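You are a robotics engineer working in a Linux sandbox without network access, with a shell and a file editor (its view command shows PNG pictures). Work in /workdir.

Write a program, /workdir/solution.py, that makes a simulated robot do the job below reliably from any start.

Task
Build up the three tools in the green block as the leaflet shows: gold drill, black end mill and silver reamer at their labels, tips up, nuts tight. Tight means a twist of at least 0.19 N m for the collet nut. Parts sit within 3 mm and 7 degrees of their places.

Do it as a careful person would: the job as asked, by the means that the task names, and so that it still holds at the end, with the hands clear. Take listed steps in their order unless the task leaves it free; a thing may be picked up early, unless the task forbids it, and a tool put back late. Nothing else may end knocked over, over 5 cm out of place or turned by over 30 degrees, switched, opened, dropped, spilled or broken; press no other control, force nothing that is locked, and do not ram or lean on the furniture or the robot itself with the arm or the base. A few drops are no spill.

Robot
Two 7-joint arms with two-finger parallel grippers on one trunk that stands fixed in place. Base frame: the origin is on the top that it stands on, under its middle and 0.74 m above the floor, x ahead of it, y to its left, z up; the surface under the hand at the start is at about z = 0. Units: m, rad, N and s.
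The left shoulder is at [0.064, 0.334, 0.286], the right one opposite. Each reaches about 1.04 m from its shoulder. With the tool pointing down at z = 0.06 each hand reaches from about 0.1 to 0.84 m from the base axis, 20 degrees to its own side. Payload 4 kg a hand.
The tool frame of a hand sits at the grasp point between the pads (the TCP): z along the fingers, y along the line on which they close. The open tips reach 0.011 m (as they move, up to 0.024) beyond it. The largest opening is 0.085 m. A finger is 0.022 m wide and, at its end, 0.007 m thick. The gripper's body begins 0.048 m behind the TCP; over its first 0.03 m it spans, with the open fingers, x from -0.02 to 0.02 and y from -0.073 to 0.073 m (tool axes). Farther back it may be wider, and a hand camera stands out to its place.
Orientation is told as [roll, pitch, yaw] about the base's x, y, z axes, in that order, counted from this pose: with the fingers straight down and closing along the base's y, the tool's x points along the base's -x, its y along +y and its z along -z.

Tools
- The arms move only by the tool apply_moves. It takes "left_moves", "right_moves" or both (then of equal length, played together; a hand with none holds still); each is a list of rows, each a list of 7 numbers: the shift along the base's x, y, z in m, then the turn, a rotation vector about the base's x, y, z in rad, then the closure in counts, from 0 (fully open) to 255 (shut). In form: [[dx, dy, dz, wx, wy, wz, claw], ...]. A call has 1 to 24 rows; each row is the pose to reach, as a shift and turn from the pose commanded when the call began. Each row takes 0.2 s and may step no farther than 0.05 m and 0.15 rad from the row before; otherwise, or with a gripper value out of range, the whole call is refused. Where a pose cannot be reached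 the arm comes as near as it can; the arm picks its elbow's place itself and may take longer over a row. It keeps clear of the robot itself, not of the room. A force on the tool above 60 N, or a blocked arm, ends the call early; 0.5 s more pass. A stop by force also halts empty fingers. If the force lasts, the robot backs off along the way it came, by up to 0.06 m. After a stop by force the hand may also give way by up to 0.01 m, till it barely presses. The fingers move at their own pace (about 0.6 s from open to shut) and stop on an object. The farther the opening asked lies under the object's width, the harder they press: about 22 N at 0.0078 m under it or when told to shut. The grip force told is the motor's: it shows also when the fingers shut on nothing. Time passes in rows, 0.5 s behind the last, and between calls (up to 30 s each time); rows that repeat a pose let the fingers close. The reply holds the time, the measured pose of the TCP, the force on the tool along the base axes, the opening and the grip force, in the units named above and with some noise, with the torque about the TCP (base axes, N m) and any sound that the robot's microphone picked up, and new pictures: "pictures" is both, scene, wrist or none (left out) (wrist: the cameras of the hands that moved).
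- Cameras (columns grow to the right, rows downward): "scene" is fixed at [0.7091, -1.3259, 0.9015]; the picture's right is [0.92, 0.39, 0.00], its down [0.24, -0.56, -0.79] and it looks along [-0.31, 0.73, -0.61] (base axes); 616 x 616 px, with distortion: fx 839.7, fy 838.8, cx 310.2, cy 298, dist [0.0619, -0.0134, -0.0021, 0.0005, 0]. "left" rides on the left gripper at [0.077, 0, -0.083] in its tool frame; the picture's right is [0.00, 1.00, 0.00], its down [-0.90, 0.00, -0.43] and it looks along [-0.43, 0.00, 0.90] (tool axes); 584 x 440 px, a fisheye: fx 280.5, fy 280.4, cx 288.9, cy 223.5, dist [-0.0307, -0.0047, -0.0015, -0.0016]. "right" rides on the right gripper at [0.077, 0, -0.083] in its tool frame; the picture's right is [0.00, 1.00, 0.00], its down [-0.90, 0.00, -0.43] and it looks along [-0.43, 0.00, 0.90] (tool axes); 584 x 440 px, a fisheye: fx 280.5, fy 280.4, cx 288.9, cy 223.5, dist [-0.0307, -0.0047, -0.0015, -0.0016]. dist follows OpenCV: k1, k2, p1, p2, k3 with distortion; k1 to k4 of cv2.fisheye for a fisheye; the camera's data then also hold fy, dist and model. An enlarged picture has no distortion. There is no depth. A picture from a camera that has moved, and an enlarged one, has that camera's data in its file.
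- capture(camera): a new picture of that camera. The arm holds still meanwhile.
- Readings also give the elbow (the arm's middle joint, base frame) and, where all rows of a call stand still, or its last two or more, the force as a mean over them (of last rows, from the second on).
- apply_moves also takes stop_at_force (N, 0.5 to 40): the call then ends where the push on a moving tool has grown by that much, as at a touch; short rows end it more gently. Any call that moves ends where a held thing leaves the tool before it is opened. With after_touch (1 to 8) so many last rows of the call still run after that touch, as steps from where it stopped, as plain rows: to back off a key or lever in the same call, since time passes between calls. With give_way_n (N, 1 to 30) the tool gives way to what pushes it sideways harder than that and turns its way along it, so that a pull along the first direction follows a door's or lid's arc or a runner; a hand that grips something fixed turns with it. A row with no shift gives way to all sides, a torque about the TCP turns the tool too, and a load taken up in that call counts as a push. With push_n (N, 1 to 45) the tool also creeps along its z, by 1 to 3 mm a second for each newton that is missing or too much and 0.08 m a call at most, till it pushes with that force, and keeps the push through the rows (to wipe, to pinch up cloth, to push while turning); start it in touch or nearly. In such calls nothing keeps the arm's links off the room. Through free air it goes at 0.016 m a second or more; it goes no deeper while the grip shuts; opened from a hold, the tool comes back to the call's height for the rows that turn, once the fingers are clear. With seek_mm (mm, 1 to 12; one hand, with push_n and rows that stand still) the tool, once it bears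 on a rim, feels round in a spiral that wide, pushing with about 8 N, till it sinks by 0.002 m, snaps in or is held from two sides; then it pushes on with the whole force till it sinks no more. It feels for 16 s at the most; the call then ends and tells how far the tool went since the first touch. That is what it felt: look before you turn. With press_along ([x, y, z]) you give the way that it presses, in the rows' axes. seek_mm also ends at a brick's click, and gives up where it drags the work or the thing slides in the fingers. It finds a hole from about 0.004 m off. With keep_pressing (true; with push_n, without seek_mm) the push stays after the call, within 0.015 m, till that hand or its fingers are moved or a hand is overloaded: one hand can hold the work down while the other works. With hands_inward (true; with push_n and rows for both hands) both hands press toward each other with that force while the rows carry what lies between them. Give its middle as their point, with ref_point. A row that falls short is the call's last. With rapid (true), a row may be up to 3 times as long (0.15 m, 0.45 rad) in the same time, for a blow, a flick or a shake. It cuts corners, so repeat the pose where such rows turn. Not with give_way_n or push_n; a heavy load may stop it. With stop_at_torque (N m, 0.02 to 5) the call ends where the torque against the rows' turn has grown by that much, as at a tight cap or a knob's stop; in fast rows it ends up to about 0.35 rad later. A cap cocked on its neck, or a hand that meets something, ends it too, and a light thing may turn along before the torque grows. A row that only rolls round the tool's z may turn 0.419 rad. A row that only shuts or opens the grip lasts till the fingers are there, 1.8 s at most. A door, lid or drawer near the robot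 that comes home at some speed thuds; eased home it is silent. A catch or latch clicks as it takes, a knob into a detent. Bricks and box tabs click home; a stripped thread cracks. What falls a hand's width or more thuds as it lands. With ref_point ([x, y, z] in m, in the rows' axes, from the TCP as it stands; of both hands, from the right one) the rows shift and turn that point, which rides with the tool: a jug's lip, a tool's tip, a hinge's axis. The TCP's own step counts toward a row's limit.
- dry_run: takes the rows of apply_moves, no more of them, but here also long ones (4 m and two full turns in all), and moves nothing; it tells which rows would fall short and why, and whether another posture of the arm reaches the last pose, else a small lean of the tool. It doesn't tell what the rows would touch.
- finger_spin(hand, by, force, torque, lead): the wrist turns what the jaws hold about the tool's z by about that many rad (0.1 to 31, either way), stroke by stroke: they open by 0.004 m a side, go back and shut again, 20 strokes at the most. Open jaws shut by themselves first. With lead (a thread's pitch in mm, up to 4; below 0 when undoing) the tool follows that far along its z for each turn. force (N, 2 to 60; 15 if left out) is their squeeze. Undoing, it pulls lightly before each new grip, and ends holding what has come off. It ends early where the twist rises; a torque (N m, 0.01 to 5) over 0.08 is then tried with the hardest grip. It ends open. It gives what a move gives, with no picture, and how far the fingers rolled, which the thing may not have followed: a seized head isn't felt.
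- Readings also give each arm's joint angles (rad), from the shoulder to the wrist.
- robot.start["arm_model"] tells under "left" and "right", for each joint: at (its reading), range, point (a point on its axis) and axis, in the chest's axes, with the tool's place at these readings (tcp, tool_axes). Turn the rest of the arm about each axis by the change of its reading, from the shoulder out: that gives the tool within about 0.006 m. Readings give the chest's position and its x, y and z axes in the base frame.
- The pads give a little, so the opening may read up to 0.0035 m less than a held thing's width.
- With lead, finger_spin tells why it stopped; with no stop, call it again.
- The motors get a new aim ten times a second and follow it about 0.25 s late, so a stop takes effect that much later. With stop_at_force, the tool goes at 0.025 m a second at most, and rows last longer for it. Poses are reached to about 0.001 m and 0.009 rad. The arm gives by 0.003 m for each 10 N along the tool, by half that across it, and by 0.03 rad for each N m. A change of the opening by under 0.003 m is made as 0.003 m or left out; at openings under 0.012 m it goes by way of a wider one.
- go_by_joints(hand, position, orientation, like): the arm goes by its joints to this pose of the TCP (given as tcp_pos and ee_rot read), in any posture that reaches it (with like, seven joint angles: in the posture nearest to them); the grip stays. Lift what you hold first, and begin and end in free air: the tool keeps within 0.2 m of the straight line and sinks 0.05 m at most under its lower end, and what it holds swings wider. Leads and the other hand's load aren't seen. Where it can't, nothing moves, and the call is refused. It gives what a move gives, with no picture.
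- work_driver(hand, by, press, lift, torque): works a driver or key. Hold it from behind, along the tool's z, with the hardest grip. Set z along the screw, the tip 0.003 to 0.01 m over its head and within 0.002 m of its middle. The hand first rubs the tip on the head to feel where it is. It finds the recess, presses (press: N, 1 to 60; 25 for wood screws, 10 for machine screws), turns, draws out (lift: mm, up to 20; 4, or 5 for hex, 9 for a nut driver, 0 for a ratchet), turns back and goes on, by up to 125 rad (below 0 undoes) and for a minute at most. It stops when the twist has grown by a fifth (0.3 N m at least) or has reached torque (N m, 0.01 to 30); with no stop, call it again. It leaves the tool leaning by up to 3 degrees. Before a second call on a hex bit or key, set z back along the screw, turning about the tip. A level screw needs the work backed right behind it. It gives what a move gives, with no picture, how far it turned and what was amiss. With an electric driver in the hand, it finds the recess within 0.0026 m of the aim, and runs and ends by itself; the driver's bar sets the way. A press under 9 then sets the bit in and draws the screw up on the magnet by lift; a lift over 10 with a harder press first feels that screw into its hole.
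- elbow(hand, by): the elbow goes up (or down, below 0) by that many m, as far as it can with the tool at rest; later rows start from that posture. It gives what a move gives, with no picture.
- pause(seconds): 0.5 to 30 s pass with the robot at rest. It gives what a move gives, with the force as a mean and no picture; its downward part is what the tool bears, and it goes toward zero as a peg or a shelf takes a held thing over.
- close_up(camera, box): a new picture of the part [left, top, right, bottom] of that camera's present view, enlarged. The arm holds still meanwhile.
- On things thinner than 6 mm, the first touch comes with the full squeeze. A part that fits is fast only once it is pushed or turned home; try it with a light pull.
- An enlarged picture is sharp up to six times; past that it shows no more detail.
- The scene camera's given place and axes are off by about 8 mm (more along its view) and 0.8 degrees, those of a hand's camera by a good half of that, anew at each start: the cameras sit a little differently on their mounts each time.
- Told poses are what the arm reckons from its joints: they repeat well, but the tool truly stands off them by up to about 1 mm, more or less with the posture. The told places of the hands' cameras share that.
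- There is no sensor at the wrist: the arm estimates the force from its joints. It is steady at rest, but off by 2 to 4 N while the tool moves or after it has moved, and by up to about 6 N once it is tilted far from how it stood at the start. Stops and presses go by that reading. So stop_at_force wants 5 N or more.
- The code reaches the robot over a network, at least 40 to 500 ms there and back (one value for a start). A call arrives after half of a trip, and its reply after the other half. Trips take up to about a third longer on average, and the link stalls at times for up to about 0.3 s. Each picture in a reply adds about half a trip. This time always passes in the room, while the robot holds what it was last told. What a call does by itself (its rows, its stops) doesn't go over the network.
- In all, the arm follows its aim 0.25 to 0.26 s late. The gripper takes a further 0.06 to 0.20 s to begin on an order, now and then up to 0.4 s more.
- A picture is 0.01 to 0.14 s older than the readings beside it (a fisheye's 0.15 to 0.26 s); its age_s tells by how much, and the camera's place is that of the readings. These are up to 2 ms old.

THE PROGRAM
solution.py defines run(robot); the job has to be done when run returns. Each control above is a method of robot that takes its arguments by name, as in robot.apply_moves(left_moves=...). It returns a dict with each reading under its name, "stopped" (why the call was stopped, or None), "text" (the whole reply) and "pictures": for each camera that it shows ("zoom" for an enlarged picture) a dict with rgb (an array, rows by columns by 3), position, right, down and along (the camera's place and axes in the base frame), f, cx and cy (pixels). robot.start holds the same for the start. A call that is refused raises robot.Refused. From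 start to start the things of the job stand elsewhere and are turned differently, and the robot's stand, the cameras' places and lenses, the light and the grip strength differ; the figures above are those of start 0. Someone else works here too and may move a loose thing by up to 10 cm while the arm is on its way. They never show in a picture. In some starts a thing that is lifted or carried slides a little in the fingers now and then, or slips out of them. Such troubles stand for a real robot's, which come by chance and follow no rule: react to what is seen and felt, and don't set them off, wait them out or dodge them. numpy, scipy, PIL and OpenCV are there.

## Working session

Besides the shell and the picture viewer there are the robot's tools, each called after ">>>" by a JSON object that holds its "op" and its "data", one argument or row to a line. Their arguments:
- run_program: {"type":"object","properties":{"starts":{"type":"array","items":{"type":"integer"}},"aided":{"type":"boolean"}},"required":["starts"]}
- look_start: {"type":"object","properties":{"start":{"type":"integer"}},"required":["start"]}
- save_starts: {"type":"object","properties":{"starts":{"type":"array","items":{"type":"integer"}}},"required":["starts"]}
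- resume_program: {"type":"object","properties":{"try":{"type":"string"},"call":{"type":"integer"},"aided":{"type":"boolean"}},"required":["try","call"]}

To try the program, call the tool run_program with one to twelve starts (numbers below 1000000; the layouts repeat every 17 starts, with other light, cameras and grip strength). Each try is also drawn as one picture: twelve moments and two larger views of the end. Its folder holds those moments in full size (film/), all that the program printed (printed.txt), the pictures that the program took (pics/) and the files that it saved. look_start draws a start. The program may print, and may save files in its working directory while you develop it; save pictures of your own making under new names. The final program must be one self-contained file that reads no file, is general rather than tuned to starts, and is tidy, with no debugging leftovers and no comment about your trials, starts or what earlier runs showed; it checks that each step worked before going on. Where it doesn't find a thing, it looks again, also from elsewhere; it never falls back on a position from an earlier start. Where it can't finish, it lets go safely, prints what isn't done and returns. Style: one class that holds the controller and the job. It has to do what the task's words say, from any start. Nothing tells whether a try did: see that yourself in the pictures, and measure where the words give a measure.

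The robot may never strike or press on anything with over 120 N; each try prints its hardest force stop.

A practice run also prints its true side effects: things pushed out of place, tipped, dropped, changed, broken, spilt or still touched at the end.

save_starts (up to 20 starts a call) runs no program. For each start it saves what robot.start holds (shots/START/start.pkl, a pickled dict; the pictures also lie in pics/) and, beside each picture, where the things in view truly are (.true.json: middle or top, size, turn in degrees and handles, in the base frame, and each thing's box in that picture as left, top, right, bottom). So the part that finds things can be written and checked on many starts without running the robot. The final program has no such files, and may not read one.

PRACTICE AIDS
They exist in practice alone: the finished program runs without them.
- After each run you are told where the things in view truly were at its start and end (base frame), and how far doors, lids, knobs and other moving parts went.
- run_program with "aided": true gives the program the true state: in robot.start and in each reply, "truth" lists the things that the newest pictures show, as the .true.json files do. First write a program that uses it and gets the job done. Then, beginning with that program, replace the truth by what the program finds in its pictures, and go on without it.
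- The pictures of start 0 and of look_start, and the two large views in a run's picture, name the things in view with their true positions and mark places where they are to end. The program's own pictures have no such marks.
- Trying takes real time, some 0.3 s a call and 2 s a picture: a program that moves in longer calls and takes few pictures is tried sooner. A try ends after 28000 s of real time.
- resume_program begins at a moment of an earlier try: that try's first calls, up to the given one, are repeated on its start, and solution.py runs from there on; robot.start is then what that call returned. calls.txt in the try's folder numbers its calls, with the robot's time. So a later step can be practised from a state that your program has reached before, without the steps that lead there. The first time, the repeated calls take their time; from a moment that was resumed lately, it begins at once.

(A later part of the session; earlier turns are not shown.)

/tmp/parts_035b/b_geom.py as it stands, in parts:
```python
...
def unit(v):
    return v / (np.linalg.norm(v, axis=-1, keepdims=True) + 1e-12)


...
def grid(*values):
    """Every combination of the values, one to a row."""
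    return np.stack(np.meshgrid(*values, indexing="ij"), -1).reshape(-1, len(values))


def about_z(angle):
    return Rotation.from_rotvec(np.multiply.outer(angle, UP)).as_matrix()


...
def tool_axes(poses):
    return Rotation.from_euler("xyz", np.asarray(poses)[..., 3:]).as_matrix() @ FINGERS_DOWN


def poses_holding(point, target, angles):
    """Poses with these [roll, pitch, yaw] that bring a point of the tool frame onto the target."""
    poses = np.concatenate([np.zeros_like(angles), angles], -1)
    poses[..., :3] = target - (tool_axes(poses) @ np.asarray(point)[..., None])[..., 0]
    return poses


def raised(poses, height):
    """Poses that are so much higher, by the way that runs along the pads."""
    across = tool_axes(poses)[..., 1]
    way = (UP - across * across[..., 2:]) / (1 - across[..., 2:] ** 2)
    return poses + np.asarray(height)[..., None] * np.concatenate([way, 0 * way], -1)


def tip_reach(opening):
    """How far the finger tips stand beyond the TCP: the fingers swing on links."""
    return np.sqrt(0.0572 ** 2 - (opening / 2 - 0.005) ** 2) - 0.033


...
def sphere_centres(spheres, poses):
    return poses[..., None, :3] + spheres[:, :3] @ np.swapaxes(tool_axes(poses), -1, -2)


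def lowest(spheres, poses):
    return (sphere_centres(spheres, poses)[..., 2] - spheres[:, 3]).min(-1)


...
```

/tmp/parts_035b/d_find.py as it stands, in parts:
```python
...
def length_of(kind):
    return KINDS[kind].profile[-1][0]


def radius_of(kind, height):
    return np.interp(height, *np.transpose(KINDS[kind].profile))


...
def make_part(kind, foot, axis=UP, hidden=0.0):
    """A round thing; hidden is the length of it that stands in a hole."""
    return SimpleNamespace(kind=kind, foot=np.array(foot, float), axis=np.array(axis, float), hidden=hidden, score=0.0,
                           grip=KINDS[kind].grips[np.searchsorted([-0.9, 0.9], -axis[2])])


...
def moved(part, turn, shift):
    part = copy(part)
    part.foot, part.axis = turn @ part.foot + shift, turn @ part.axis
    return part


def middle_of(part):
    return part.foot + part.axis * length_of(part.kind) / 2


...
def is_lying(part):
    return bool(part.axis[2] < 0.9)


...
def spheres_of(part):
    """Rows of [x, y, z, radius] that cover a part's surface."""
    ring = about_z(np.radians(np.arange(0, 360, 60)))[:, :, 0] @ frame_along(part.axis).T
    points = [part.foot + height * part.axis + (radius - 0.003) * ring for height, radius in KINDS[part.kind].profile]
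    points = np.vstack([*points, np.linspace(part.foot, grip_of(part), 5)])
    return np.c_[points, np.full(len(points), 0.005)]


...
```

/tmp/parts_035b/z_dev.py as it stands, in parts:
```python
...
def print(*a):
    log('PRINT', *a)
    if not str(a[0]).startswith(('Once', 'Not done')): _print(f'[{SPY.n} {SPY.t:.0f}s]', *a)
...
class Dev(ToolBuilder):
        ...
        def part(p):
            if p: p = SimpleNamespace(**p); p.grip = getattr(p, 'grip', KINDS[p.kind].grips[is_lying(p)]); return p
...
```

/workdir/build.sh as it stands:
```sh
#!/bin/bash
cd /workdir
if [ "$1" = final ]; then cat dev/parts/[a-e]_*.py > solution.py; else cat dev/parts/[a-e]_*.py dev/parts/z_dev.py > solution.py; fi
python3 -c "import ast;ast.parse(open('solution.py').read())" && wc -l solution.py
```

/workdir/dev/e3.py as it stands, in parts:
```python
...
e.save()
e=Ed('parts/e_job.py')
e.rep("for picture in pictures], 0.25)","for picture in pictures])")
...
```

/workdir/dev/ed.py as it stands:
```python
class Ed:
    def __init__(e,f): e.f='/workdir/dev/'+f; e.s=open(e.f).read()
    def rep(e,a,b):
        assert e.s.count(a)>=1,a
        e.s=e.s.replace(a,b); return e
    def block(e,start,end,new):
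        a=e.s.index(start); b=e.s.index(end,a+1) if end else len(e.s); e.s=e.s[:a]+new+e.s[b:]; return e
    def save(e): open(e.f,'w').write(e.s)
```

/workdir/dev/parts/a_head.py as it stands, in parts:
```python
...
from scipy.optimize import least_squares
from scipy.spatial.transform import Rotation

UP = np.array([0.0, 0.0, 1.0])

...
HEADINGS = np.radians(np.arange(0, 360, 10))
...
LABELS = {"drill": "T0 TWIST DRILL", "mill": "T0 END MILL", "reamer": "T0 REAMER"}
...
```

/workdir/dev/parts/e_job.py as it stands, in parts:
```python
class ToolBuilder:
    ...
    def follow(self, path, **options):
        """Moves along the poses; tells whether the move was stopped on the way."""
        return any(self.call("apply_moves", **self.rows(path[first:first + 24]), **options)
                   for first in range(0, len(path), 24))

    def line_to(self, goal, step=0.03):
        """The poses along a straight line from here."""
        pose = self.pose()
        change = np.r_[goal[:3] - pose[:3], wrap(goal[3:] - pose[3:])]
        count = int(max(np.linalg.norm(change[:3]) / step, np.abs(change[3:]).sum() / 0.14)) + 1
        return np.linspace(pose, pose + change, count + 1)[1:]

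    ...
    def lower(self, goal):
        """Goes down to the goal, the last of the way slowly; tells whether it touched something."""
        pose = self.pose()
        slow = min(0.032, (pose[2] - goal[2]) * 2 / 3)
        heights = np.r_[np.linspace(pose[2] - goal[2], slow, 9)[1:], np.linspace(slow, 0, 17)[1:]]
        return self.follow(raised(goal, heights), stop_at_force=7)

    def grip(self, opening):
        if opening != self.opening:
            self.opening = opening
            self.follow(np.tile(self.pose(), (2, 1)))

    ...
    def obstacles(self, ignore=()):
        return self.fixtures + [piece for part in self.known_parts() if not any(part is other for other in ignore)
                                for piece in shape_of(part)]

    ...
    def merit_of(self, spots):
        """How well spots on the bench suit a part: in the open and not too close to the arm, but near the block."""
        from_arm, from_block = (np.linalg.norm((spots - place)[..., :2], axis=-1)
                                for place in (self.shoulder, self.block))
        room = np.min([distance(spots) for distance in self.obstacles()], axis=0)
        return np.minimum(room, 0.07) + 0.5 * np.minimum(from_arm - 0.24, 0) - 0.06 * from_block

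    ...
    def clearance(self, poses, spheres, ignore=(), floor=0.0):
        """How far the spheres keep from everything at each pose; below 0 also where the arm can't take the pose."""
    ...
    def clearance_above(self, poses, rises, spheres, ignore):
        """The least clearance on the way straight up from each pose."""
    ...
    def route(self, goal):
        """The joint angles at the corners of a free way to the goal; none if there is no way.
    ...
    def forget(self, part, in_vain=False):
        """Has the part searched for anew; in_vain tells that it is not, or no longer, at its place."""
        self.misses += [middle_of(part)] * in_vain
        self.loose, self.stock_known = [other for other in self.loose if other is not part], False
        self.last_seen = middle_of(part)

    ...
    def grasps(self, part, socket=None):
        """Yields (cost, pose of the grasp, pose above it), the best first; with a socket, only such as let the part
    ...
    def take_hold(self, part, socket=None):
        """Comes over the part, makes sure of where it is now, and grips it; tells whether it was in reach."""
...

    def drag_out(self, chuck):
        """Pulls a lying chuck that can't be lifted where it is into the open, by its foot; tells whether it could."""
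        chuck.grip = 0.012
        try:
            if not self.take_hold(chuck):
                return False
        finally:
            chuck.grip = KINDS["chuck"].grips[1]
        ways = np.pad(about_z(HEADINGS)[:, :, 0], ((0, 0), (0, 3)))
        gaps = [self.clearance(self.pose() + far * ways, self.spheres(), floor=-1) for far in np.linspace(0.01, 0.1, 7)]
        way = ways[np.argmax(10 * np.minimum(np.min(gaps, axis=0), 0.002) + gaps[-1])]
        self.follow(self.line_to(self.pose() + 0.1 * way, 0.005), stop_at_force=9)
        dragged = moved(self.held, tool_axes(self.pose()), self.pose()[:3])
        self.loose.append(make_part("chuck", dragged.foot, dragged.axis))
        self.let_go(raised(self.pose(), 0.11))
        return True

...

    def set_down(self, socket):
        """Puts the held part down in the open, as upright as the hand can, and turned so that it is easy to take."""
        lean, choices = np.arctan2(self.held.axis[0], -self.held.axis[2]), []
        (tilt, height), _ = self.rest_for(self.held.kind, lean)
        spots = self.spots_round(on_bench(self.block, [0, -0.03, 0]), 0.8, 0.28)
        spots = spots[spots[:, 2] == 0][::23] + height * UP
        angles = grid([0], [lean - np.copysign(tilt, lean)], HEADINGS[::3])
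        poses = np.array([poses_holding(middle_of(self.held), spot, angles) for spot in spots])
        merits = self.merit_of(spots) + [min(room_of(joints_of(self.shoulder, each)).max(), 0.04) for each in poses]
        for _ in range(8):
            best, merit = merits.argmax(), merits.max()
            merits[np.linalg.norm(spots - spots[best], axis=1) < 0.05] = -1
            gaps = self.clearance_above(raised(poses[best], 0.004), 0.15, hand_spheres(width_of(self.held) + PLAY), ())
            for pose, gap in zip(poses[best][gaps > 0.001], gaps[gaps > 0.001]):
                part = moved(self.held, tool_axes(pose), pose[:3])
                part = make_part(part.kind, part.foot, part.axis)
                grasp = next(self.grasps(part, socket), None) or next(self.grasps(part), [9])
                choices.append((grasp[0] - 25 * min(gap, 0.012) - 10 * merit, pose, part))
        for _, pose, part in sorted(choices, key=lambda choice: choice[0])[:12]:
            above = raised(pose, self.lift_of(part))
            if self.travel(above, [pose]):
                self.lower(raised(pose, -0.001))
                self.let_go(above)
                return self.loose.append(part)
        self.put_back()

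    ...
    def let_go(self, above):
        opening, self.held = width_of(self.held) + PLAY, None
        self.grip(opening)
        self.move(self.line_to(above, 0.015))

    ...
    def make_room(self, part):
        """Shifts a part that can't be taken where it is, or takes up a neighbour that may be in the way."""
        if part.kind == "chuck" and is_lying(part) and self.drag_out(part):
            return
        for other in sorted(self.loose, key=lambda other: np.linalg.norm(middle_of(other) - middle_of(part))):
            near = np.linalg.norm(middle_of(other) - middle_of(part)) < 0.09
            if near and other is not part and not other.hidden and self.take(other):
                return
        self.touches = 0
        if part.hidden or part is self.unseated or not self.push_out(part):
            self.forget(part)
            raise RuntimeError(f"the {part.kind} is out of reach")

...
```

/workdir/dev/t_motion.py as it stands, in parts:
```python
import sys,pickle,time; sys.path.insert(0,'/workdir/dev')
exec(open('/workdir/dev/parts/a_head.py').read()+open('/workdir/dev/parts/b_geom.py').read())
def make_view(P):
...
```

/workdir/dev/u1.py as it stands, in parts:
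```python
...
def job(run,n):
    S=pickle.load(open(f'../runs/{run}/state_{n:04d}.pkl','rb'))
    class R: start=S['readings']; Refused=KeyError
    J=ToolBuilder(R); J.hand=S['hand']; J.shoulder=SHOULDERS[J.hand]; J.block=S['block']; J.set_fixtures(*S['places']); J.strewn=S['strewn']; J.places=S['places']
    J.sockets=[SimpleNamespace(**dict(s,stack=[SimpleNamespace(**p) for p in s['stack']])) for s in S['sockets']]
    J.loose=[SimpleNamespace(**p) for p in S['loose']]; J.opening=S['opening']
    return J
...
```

```bash
cd /workdir/dev; cat > /tmp/e.py <<'EOF'
import sys; sys.path.insert(0,'.')
from ed import Ed
e=Ed('parts/a_head.py')
e.rep('''from scipy.spatial.transform import Rotation
''','''from scipy.spatial.transform import Rotation
from scipy.special import softmax
''').save()
e=Ed('parts/e_job.py')
e.block('''    def drag_out(self, chuck):''','''    def set_down(self, socket):''','''    def drag_out(self, part, grip):
        """Pulls a lying part into the open, with the pads at this height on it; tells whether it could."""
        usual, part.grip = part.grip, grip
        try:
            if not self.take_hold(part):
                return False
        finally:
            part.grip = usual
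        ways = np.pad(about_z(HEADINGS)[:, :, 0], ((0, 0), (0, 3)))
        gaps = [self.clearance(self.pose() + far * ways, self.spheres(), floor=-1) for far in np.linspace(0.01, 0.1, 7)]
        way = ways[np.argmax(10 * np.minimum(np.min(gaps, axis=0), 0.002) + gaps[-1])]
        self.follow(self.line_to(self.pose() + 0.1 * way, 0.005), stop_at_force=9)
        dragged = moved(self.held, tool_axes(self.pose()), self.pose()[:3])
        self.loose.append(make_part(part.kind, dragged.foot, dragged.axis))
        self.let_go(raised(self.pose(), 0.11))
        return True

    def pushing_poses(self, part, shift, on_top):
        """Poses, the most upright first, from which the shut fingers can move a part by so much:
        behind it, or with their lowest point on its top."""
        spheres, middle, way = self.spheres(), middle_of(part), unit(shift[:3])
        choices = grid([-0.008, 0, 0.008], [-0.45, 0, 0.45], [-0.8, -0.4, 0, 0.4, 0.8], HEADINGS[::3])
        choices = choices[np.argsort(np.abs(choices) @ [50, 1, 1, 0])]
        poses = poses_holding(tip_reach(0) * UP, middle, choices[:, 1:])
        if on_top:
            centres = sphere_centres(spheres, poses)
            poses[:, :3] += middle - (softmax(-centres[..., 2:] / 0.001, axis=1) * centres).sum(1)
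        else:
            behind = ((middle - spheres_of(part)[:, :3]) @ way).max() + 0.018
            poses[:, :3] += np.outer(choices[:, 0], np.cross(way, UP)) - behind * way
        height = radius_of(part.kind, length_of(part.kind) / 2) + 0.002 if on_top else -0.003
        poses[:, 2] += middle[2] + height - lowest(spheres, poses)
        poses = poses[self.clearance_above(poses, np.full(len(poses), 0.13), spheres, [part] * on_top) > 0.001]
        for share in np.linspace(0, 1, 9)[1:]:
            poses = poses[self.clearance(poses + share * shift, spheres, [part]) > 0.001] if len(poses) else poses
        return poses

    def push_out(self, part):
        """Moves a hemmed-in part into the open with the shut fingers: from behind, or lengthwise with a light press
        on its top. Tells whether there was a way."""
        self.grip(0)
        steps, ways = np.linspace(0, 0.08, 9)[:, None], about_z(HEADINGS)[:, :, 0]
        gaps = np.min([distance(spheres_of(part)[:, :3] + (steps * ways[:, None])[..., None, :]).min(-1)
                       for distance in self.obstacles([part])], axis=0)
        ways = ways[gaps.min(1) > np.minimum(gaps[:, 0], 0.003) - 0.001]
        merits = self.merit_of((middle_of(part) + 0.07 * ways) * [1, 1, 0] + 0.004 * UP)
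        pushes = [(merit, np.r_[0.08 * way, 0, 0, 0], False) for merit, way in zip(merits, ways)]
        pushes += [(merit - 0.01, 0.6 * shift, True) for (merit, shift, _), way in zip(pushes, ways)
                   if abs(way @ part.axis) > 0.92]
        for _, shift, on_top in sorted(pushes, key=lambda push: -push[0]):
            for pose in self.pushing_poses(part, shift, on_top)[:9:3]:
                if self.travel(raised(pose, 0.13), [pose, pose + shift]):
                    self.forget(part, in_vain=True)
                    self.strewn = True
                    if on_top:
                        self.lower(pose)
                        path = self.pose() + np.outer(np.linspace(-0.5, 1, 24).clip(0), shift)
                        self.follow(path, push_n=5, press_along=[0, 0, -1])
                    elif not self.follow(self.line_to(pose, 0.006), stop_at_force=9):
                        self.follow(self.line_to(pose + shift, 0.004), stop_at_force=9)
                    self.follow(self.line_to(raised(self.pose() - shift / 20, 0.13), 0.015))
                    return True
        return False

''')
e.rep('''        if part.kind == "chuck" and is_lying(part) and self.drag_out(part):
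            return
''','''        ends = [0.012] if part.kind == "chuck" else [0.008, length_of(part.kind) - 0.008] * (part.kind in LABELS)
        if abs(part.axis[2]) < 0.5 and any(self.drag_out(part, grip) for grip in ends):
            return
''')
e.save()
EOF
python3 /tmp/e.py; cat > u2.py <<'EOF'
from u1 import *
for run,n,k in [('035_start315',442,'drill'),('035_start315',514,'drill'),('035_start315',554,'drill'),('035_start315',669,'drill'),('035_start309',608,'collet'),('035_start313',620,'reamer'),('035_start313',669,'reamer'),('035_start313',725,'reamer'),('035_start313',769,'reamer'),('035_start313',817,'reamer'),('035_start313',861,'reamer')]:
    J=job(run,n); p=[p for p in J.loose if p.kind==k and is_lying(p)][0]
    t=time.time(); G=list(J.grasps(p)); print(run,n,middle_of(p),'grasps',len(G),f'{time.time()-t:.1f}s',[len(list(J.grasps(SimpleNamespace(**dict(vars(p),grip=g))))) for g in (.008,length_of(k)-.008)])
    J.grip=lambda o: setattr(J,'opening',o)
    def travel(g,on): print('    travel',on[0],'way',unit(on[1]-on[0])[:2],np.linalg.norm(on[1]-on[0]).round(3),'route',len(J.route(g))); return True
    J.travel=travel; J.follow=lambda *a,**k: False; J.lower=lambda g: print('    on top')
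    t=time.time(); print('   ',J.push_out(p),f'{time.time()-t:.1f}s')
EOF
python3 u2.py; sed -n 60,100p mock.py
```

```text
035_start315 442 [ 0.1364 -0.2952  0.005 ] grasps 0 0.0s [0, 0]
    travel [ 0.1254 -0.2821  0.0262  0.     -0.8     2.618 ] way [ 0.766  -0.6428] 0.08 route 2
    True 0.1s
035_start315 514 [ 0.1874 -0.3352  0.005 ] grasps 0 0.0s [0, 0]
    travel [ 0.1798 -0.3137  0.0263  0.45    0.      1.5708] way [ 0.6428 -0.766 ] 0.08 route 2
    True 0.1s
035_start315 554 [ 0.2322 -0.3882  0.005 ] grasps 0 0.0s [0, 0]
    travel [ 0.2249 -0.3745  0.0281  0.     -0.4     2.618 ] way [ 0.6428 -0.766 ] 0.08 route 2
    True 0.2s
035_start315 669 [ 0.2282 -0.4015  0.005 ] grasps 1 0.0s [1, 0]
    travel [ 0.2226 -0.3756  0.0281  0.     -0.4     3.1416] way [ 0.5   -0.866] 0.08 route 2
    True 0.2s
035_start309 608 [0.139  0.2238 0.0111] grasps 0 0.0s [0, 0]
    travel [0.136  0.2192 0.0507 0.45   0.4    5.7596] way [0.342  0.9397] 0.048 route 2
    on top
    True 0.3s
035_start313 620 [0.3293 0.0513 0.005 ] grasps 0 0.0s [2, 0]
    travel [ 0.2726  0.01    0.0284 -0.45   -0.4     1.0472] way [0.6428 0.766 ] 0.08 route 3
    True 1.1s
035_start313 669 [0.336 0.055 0.005] grasps 0 0.0s [1, 0]
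    travel [0.336  0.0604 0.0363 0.45   0.     3.1416] way [0.342  0.9397] 0.048 route 4
    on top
    True 1.2s
035_start313 725 [0.3453 0.0602 0.005 ] grasps 0 0.0s [0, 0]
    travel [0.3453 0.0655 0.0363 0.45   0.     3.1416] way [0.342  0.9397] 0.048 route 3
    on top
    True 1.0s
035_start313 769 [0.3718 0.0747 0.005 ] grasps 0 0.0s [0, 0]
    travel [ 0.3718  0.0842  0.0362  0.     -0.8     4.7124] way [0.5   0.866] 0.048 route 2
    on top
    True 0.9s
035_start313 817 [0.421  0.1308 0.0042] grasps 0 0.0s [0, 0]
    travel [0.4738 0.1703 0.0254 0.     0.8    1.0472] way [-0.9397 -0.342 ] 0.08 route 3
    True 0.8s
035_start313 861 [0.3674 0.1109 0.005 ] grasps 3 0.0s [8, 2]
    travel [ 0.4072  0.1202  0.0281  0.     -0.4     4.7124] way [-1.  0.] 0.08 route 2
    True 0.1s
    def drag_out(J,c):
        r=super().drag_out(c); J.note+=f' -> drag {r} {middle_of(J.loose[-1]).round(2)}'; return r
    def push_out(J,p):
        J.mockw=0; real=J.follow; P=[]
        J.follow=lambda path,**o: (P.append(path[-1]),real(path,**o))[1]
        try: r=super().push_out(p)
        finally: del J.follow
        if r:
            d=(P[-2]-P[-3])[:3]*.85; m=middle_of(p); z0=max([0]+[sz[2] for pl,sz in J.slabs if slab(pl,sz)(m*[1,1,0]+.001*UP)<0]); z1=max([0]+[sz[2] for pl,sz in J.slabs if slab(pl,sz)((m+d)*[1,1,0]+.001*UP)<0])
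            J.loose.append(make_part(p.kind,p.foot+d+(z1-z0)*UP,p.axis)); J.stock_known=True
        J.note+=f' -> push {r} {((middle_of(J.loose[-1])-J.block*[1,1,0])@about_z(J.block[2])).round(3)}'; return r
    def place(J,s):
        super().place(s)
        if not s.stack: J.unseated=make_part('chuck',J.axis_of(s)+.022*UP)
    def come_over(J,socket):
        if not super().come_over(socket): return False
        r=J.placings(J.held,socket,J.pose()[5:])[0]
        J.note2=f" drop {1e3*(moved(J.held,tool_axes(r[0]),r[0,:3]).foot[2]-KINDS[J.held.kind].seat):.1f} room {room_of(joints_of(J.shoulder,r[0])):.3f}"
        return True
def setup(s,cls=M):
    b=Bot(s); J=cls(b); b.J=J; J.block=cal[s][:3]; J.hand='left' if J.block[1]>0 else 'right'; J.shoulder=SHOULDERS[J.hand]
    J.camera=make_view(b.start['pictures'][J.hand]); (eye,axes),pose=J.camera.told,J.pose(); J.camera.told=(eye-pose[:3])@tool_axes(pose),axes@tool_axes(pose); set_mount(J.camera,J.mount)
    F=fix[s]; J.set_fixtures(F['collet stand'],F['blue holder stand'],F['leaflet'])
    J.loose=true_parts(s); J.stock_known=True
    for so in J.sockets: so.cutter=list(LABELS)[round(so.x/SOCKET_PITCH)+1]
    return J
if __name__=='__main__':
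  for s in [int(a) for a in sys.argv[1:]] or STARTS:
    J=setup(s); print('== start',s,J.hand); t0=time.time()
    for p in J.loose*LOOK:
        try: J.look_at(middle_of(p),.06)
        except RuntimeError as e: print('  look',p.kind,p.foot,e)
    print('  looks: sim',round(J.robot.t),'cpu',round(time.time()-t0))
    for k in range(40):
        step=J.next_step()
        if not step: break
        t0=time.time(); s0=J.robot.t; J.note=J.note2=''; so=step.args[0]
        try:
            step(); print(f'  {so.x:+.2f}',J.note,J.note2,f'[sim {J.robot.t-s0:.0f} cpu {time.time()-t0:.1f}]')
        except (RuntimeError,Refused) as e:
            print(f'  {so.x:+.2f} FAIL',J.due(so),e,J.note,J.note2); k=J.due(so)
```

```bash
cd /workdir/dev; cat mc.py; sed -n 100,110p mock.py; sed -i 's/def drag_out(J,c):/def drag_out(J,c,g):/; s/r=super().drag_out(c);/r=super().drag_out(c,g);/' mock.py; (python3 mock.py 1 2 3 4 5 6 > /tmp/m1.txt 2>&1 &  python3 mock.py 7 9 10 12 13 16 > /tmp/m2.txt 2>&1; wait); grep -hE "==|FAIL|down|drag|push|total|Error" /tmp/m1.txt /tmp/m2.txt | cut -c1-220
```

```text
from mock import *
def scene(seed):
    r=np.random.default_rng(seed); s=STARTS[seed%len(STARTS)]; J=setup(s); level=int(r.integers(4)); done=int(r.integers(3))
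    for L in range(level+1):
        for so in J.sockets[:3 if L<level else done]:
            k=J.due(so); p=next(p for p in J.loose if p.kind==k); J.loose=[q for q in J.loose if q is not p]; so.stack.append(set_in(k,J.axis_of(so),KINDS[k].seat)); so.tight=L==3
    so=J.sockets[done]; k=J.due(so); p=next(p for p in J.loose if p.kind==k); J.loose=[q for q in J.loose if q is not p]
    J.lost=p; R=KINDS[k].rests
    W={'chuck':[.1,.65,.2,.05],'collet':[.1,.8,.1],'nut':[.4,.3,.3]}.get(k,[0,1])
    edge=on_bench(J.block,[0,-.26,0]); nrm=about_z(J.block[2])[:,1]
    while 1:
        tilt,h=R[r.choice(len(R),p=W)]; start=p.foot+r.uniform(0,1)*(J.axis_of(so)-p.foot); way=about_z(r.uniform(0,7))[:,0]
        z=max([0]+[sz[2] for pl,sz in J.slabs if slab(pl,sz)(start*[1,1,0]+.001*UP)<0])
        if z>.03 and r.uniform()<.8: continue
        head=np.cross(way,UP)*r.choice([-1,1]); ax=head*np.sin(tilt)+UP*np.cos(tilt); last=None
        for d in np.arange(0,r.exponential(.05)+.001,.002):
            mid=(start+d*way)*[1,1,0]; z=min(z,max([0]+[sz[2] for pl,sz in J.slabs if slab(pl,sz)(mid+.001*UP)<0]))
            q=make_part(k,mid+(z+h)*UP-ax*length_of(k)/2,ax); S=spheres_of(q)
            if min(f(S[:,:3]).min() for f in J.obstacles())<0.0015:
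                if last is not None or d==0: break
            else: last=q
        if last is not None and (middle_of(last)-edge)@nrm>0: break
    last.score=1; J.loose.append(last); J.lost=None
    # the other parts of this kind are not of interest
    for q in J.loose[:-1]:
        if q.kind==k: q.spare=True
    return J,so,last,s
def trial(seed):
    J,so,p,s=scene(seed); n=len(so.stack); k=p.kind; J.note=J.note2=''; t0=time.time()
    J.loose=[q for q in J.loose if not getattr(q,'spare',0)]
    gap=min(f(spheres_of(p)[:,:3]+.004*UP*0).min() for f in J.obstacles([p]))-.003
    head=f'{seed} L{s} {k} tilt {np.degrees(np.arccos(p.axis[2])):.0f} at {((middle_of(p)-J.block*[1,1,0])@about_z(J.block[2])).round(3)} gap {1e3*gap:.0f}'
    for i in range(6):
        try: J.install(so)
        except (RuntimeError,Refused) as e: return False,head+f' FAIL {e} {J.note}'
        if len(so.stack)>n: return True,head+f' ok steps {i+1} cpu {time.time()-t0:.0f}'
    return False,head+' LOOP '+J.note[:300]
if __name__=='__main__':
    for seed in eval(sys.argv[1]): print(trial(seed)[1],flush=True)
            print(f'  {so.x:+.2f} FAIL',J.due(so),e,J.note,J.note2); k=J.due(so)
            if k: so.stack.append(make_part(k,J.axis_of(so)+KINDS[k].seat*UP))
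            else: so.tight=True
            J.held=None; J.stock_known=True; J.back_off()
    print('  total sim',round(J.robot.t),'calls',J.robot.n,'gos',J.robot.g,flush=True)
== start 1 right
  total sim 820 calls 389 gos 40
== start 2 right
  total sim 822 calls 390 gos 41
== start 3 left
  total sim 872 calls 421 gos 56
== start 4 right
  +0.10  chuck at [ 0.15 -0.35] tilt 90 rp [30.  0.] lean 90 gap 2.9 -> drag True [ 0.1  -0.44  0.02]  [sim 30 cpu 0.1]
  +0.10  chuck at [ 0.1  -0.44] tilt 90 rp [  0. -50.] lean 40 gap 3.4 -> down [ 0.56 -0.49  0.05] rp [-0. 40.]  [sim 46 cpu 8.7]
  total sim 916 calls 432 gos 50
== start 5 right
  +0.10  collet at [ 0.32 -0.16] tilt 82 rp [-10.  -2.] lean 80 gap 1.3 -> down [ 0.38 -0.56  0.01] rp [ 0. -3.]  [sim 37 cpu 23.6]
  total sim 865 calls 402 gos 46
== start 6 right
  total sim 820 calls 389 gos 40
== start 7 left
  total sim 872 calls 410 gos 61
== start 9 right
  -0.10  chuck at [ 0.24 -0.06] tilt 73 rp [-20. -21.] lean 50 gap 1.1 -> down [ 0.51 -0.61  0.05] rp [ 0. 50.]  [sim 39 cpu 7.0]
  +0.10  chuck at [ 0.4  -0.21] tilt 73 rp [10. 22.] lean -50 gap 2.5 -> down [ 0.42 -0.24  0.05] rp [  0. -50.]  [sim 39 cpu 10.7]
  total sim 902 calls 414 gos 47
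== start 10 right
  +0.10  chuck at [ 0.11 -0.18] tilt 73 rp [-10. -17.] lean -90 gap 2.3 -> down [ 0.27 -0.45  0.02] rp [  0. -17.]  [sim 38 cpu 3.8]
  +0.10  chuck at [ 0.27 -0.45] tilt 73 rp [  0. -43.] lean 30 gap 3.7 -> down [ 0.49 -0.31  0.05] rp [ 0. 30.]  [sim 42 cpu 12.6]
  total sim 891 calls 409 gos 44
== start 12 right
  total sim 820 calls 389 gos 40
== start 13 right
  total sim 845 calls 399 gos 50
== start 16 left
  +0.10  collet at [0.32 0.23] tilt 82 rp [-0.  2.] lean -80 gap 5.3 -> down [0.62 0.56 0.01] rp [-0.  3.]  [sim 37 cpu 21.1]
  total sim 900 calls 427 gos 55
```

```bash
cd /workdir/dev; sed -i "s/.get(k,\[0,1\])/.get(k,[0,0,1])/; s/for i in range(6)/for i in range(12)/" mc.py; (OMP_NUM_THREADS=1 timeout 500 python3 mc.py "range(0,160,2)" > /tmp/m1.txt 2>&1 &  OMP_NUM_THREADS=1 timeout 500 python3 mc.py "range(1,160,2)" > /tmp/m2.txt 2>&1; wait); cat /tmp/m1.txt /tmp/m2.txt | grep -oE "ok steps [0-9]+|FAIL|LOOP" | sort | uniq -c; grep -hE "FAIL|LOOP|Error|steps [5-9]" /tmp/m1.txt /tmp/m2.txt | cut -c1-420
```

```text
      5 FAIL
     50 ok steps 1
     57 ok steps 2
     35 ok steps 3
      8 ok steps 4
6 L7 collet tilt 83 at [0.124 0.046 0.019] gap -0 FAIL the collet is out of reach  -> push False [0.124 0.046 0.019]
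108 L1 chuck tilt 73 at [-0.02  -0.023  0.085] gap -1 FAIL the chuck is out of reach  -> drag False [ 0.27 -0.27  0.08] -> push False [-0.02  -0.023  0.085]
110 L3 reamer tilt 90 at [ 0.137 -0.032  0.013] gap 0 FAIL the reamer is out of reach  -> drag False [0.18 0.19 0.01] -> drag False [0.18 0.19 0.01] -> push False [ 0.137 -0.032  0.013]
129 L12 drill tilt 90 at [-0.061 -0.003  0.068] gap 0 FAIL the drill is out of reach  -> drag False [ 0.25 -0.23  0.07] -> drag False [ 0.25 -0.23  0.07] -> push False [-0.061 -0.003  0.068]
145 L2 drill tilt 90 at [-0.043  0.009  0.068] gap -1 FAIL the drill is out of reach  -> drag False [ 0.31 -0.27  0.07] -> drag False [ 0.31 -0.27  0.07] -> push False [-0.043  0.009  0.068]
```

```bash
cd /workdir/dev; cat > /tmp/e.py <<'EOF'
import sys; sys.path.insert(0,'.')
from ed import Ed
e=Ed('parts/e_job.py')
e.rep('''    def push_out(self, part):
        """Moves a hemmed-in part into the open with the shut fingers: from behind, or lengthwise with a light press
        on its top. Tells whether there was a way."""
        self.grip(0)
        steps, ways = np.linspace(0, 0.08, 9)[:, None], about_z(HEADINGS)[:, :, 0]
''','''    def push_out(self, part, far):
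        """Moves a hemmed-in part so far towards the open with the shut fingers: from behind, or lengthwise with a
        light press on its top. Tells whether there was a way."""
        self.grip(0)
        steps, ways = np.linspace(0, far, 9)[:, None], about_z(HEADINGS)[:, :, 0]
''')
e.rep("(middle_of(part) + 0.07 * ways)","(middle_of(part) + 0.9 * far * ways)")
e.rep("np.r_[0.08 * way, 0, 0, 0]","np.r_[far * way, 0, 0, 0]")
e.rep("part is self.unseated or not self.push_out(part):","part is self.unseated or not any(self.push_out(part, far) for far in (0.08, 0.04)):")
e.save()
e=Ed('mock.py').rep("def push_out(J,p):","def push_out(J,p,far):").rep("super().push_out(p)","super().push_out(p,far)").save()
EOF
python3 /tmp/e.py; python3 mc.py "[6,108,110,129,145]" | cut -c1-400
```

```text
6 L7 collet tilt 83 at [0.124 0.046 0.019] gap -0 FAIL the collet is out of reach  -> push False [0.124 0.046 0.019] -> push False [0.124 0.046 0.019]
108 L1 chuck tilt 73 at [-0.02  -0.023  0.085] gap -1 ok steps 4 cpu 20
110 L3 reamer tilt 90 at [ 0.137 -0.032  0.013] gap 0 FAIL the reamer is out of reach  -> drag False [0.18 0.19 0.01] -> drag False [0.18 0.19 0.01] -> push False [ 0.137 -0.032  0.013] -> push True [0.146 0.001 0.005] -> drag False [0.19 0.16 0.  ] -> drag False [0.19 0.16 0.  ] -> push False [0.146 0.001 0.005] -> push False [0.146 0.001 0.005]
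129 L12 drill tilt 90 at [-0.061 -0.003  0.068] gap 0 ok steps 2 cpu 3
145 L2 drill tilt 90 at [-0.043  0.009  0.068] gap -1 ok steps 3 cpu 2
```

```bash
cd /workdir; cat > dev/cfg.py <<'EOF'
KEEP=1
LIMIT=2800
STATES={}
EOF
./build.sh final; awk 'length>120' solution.py; ./build.sh; cp -r dev/parts /tmp/parts_038; df -h /workdir | tail -1
```

```text
1614 solution.py
1751 solution.py
/dev/vda        252G   11G   71G  14% /
```

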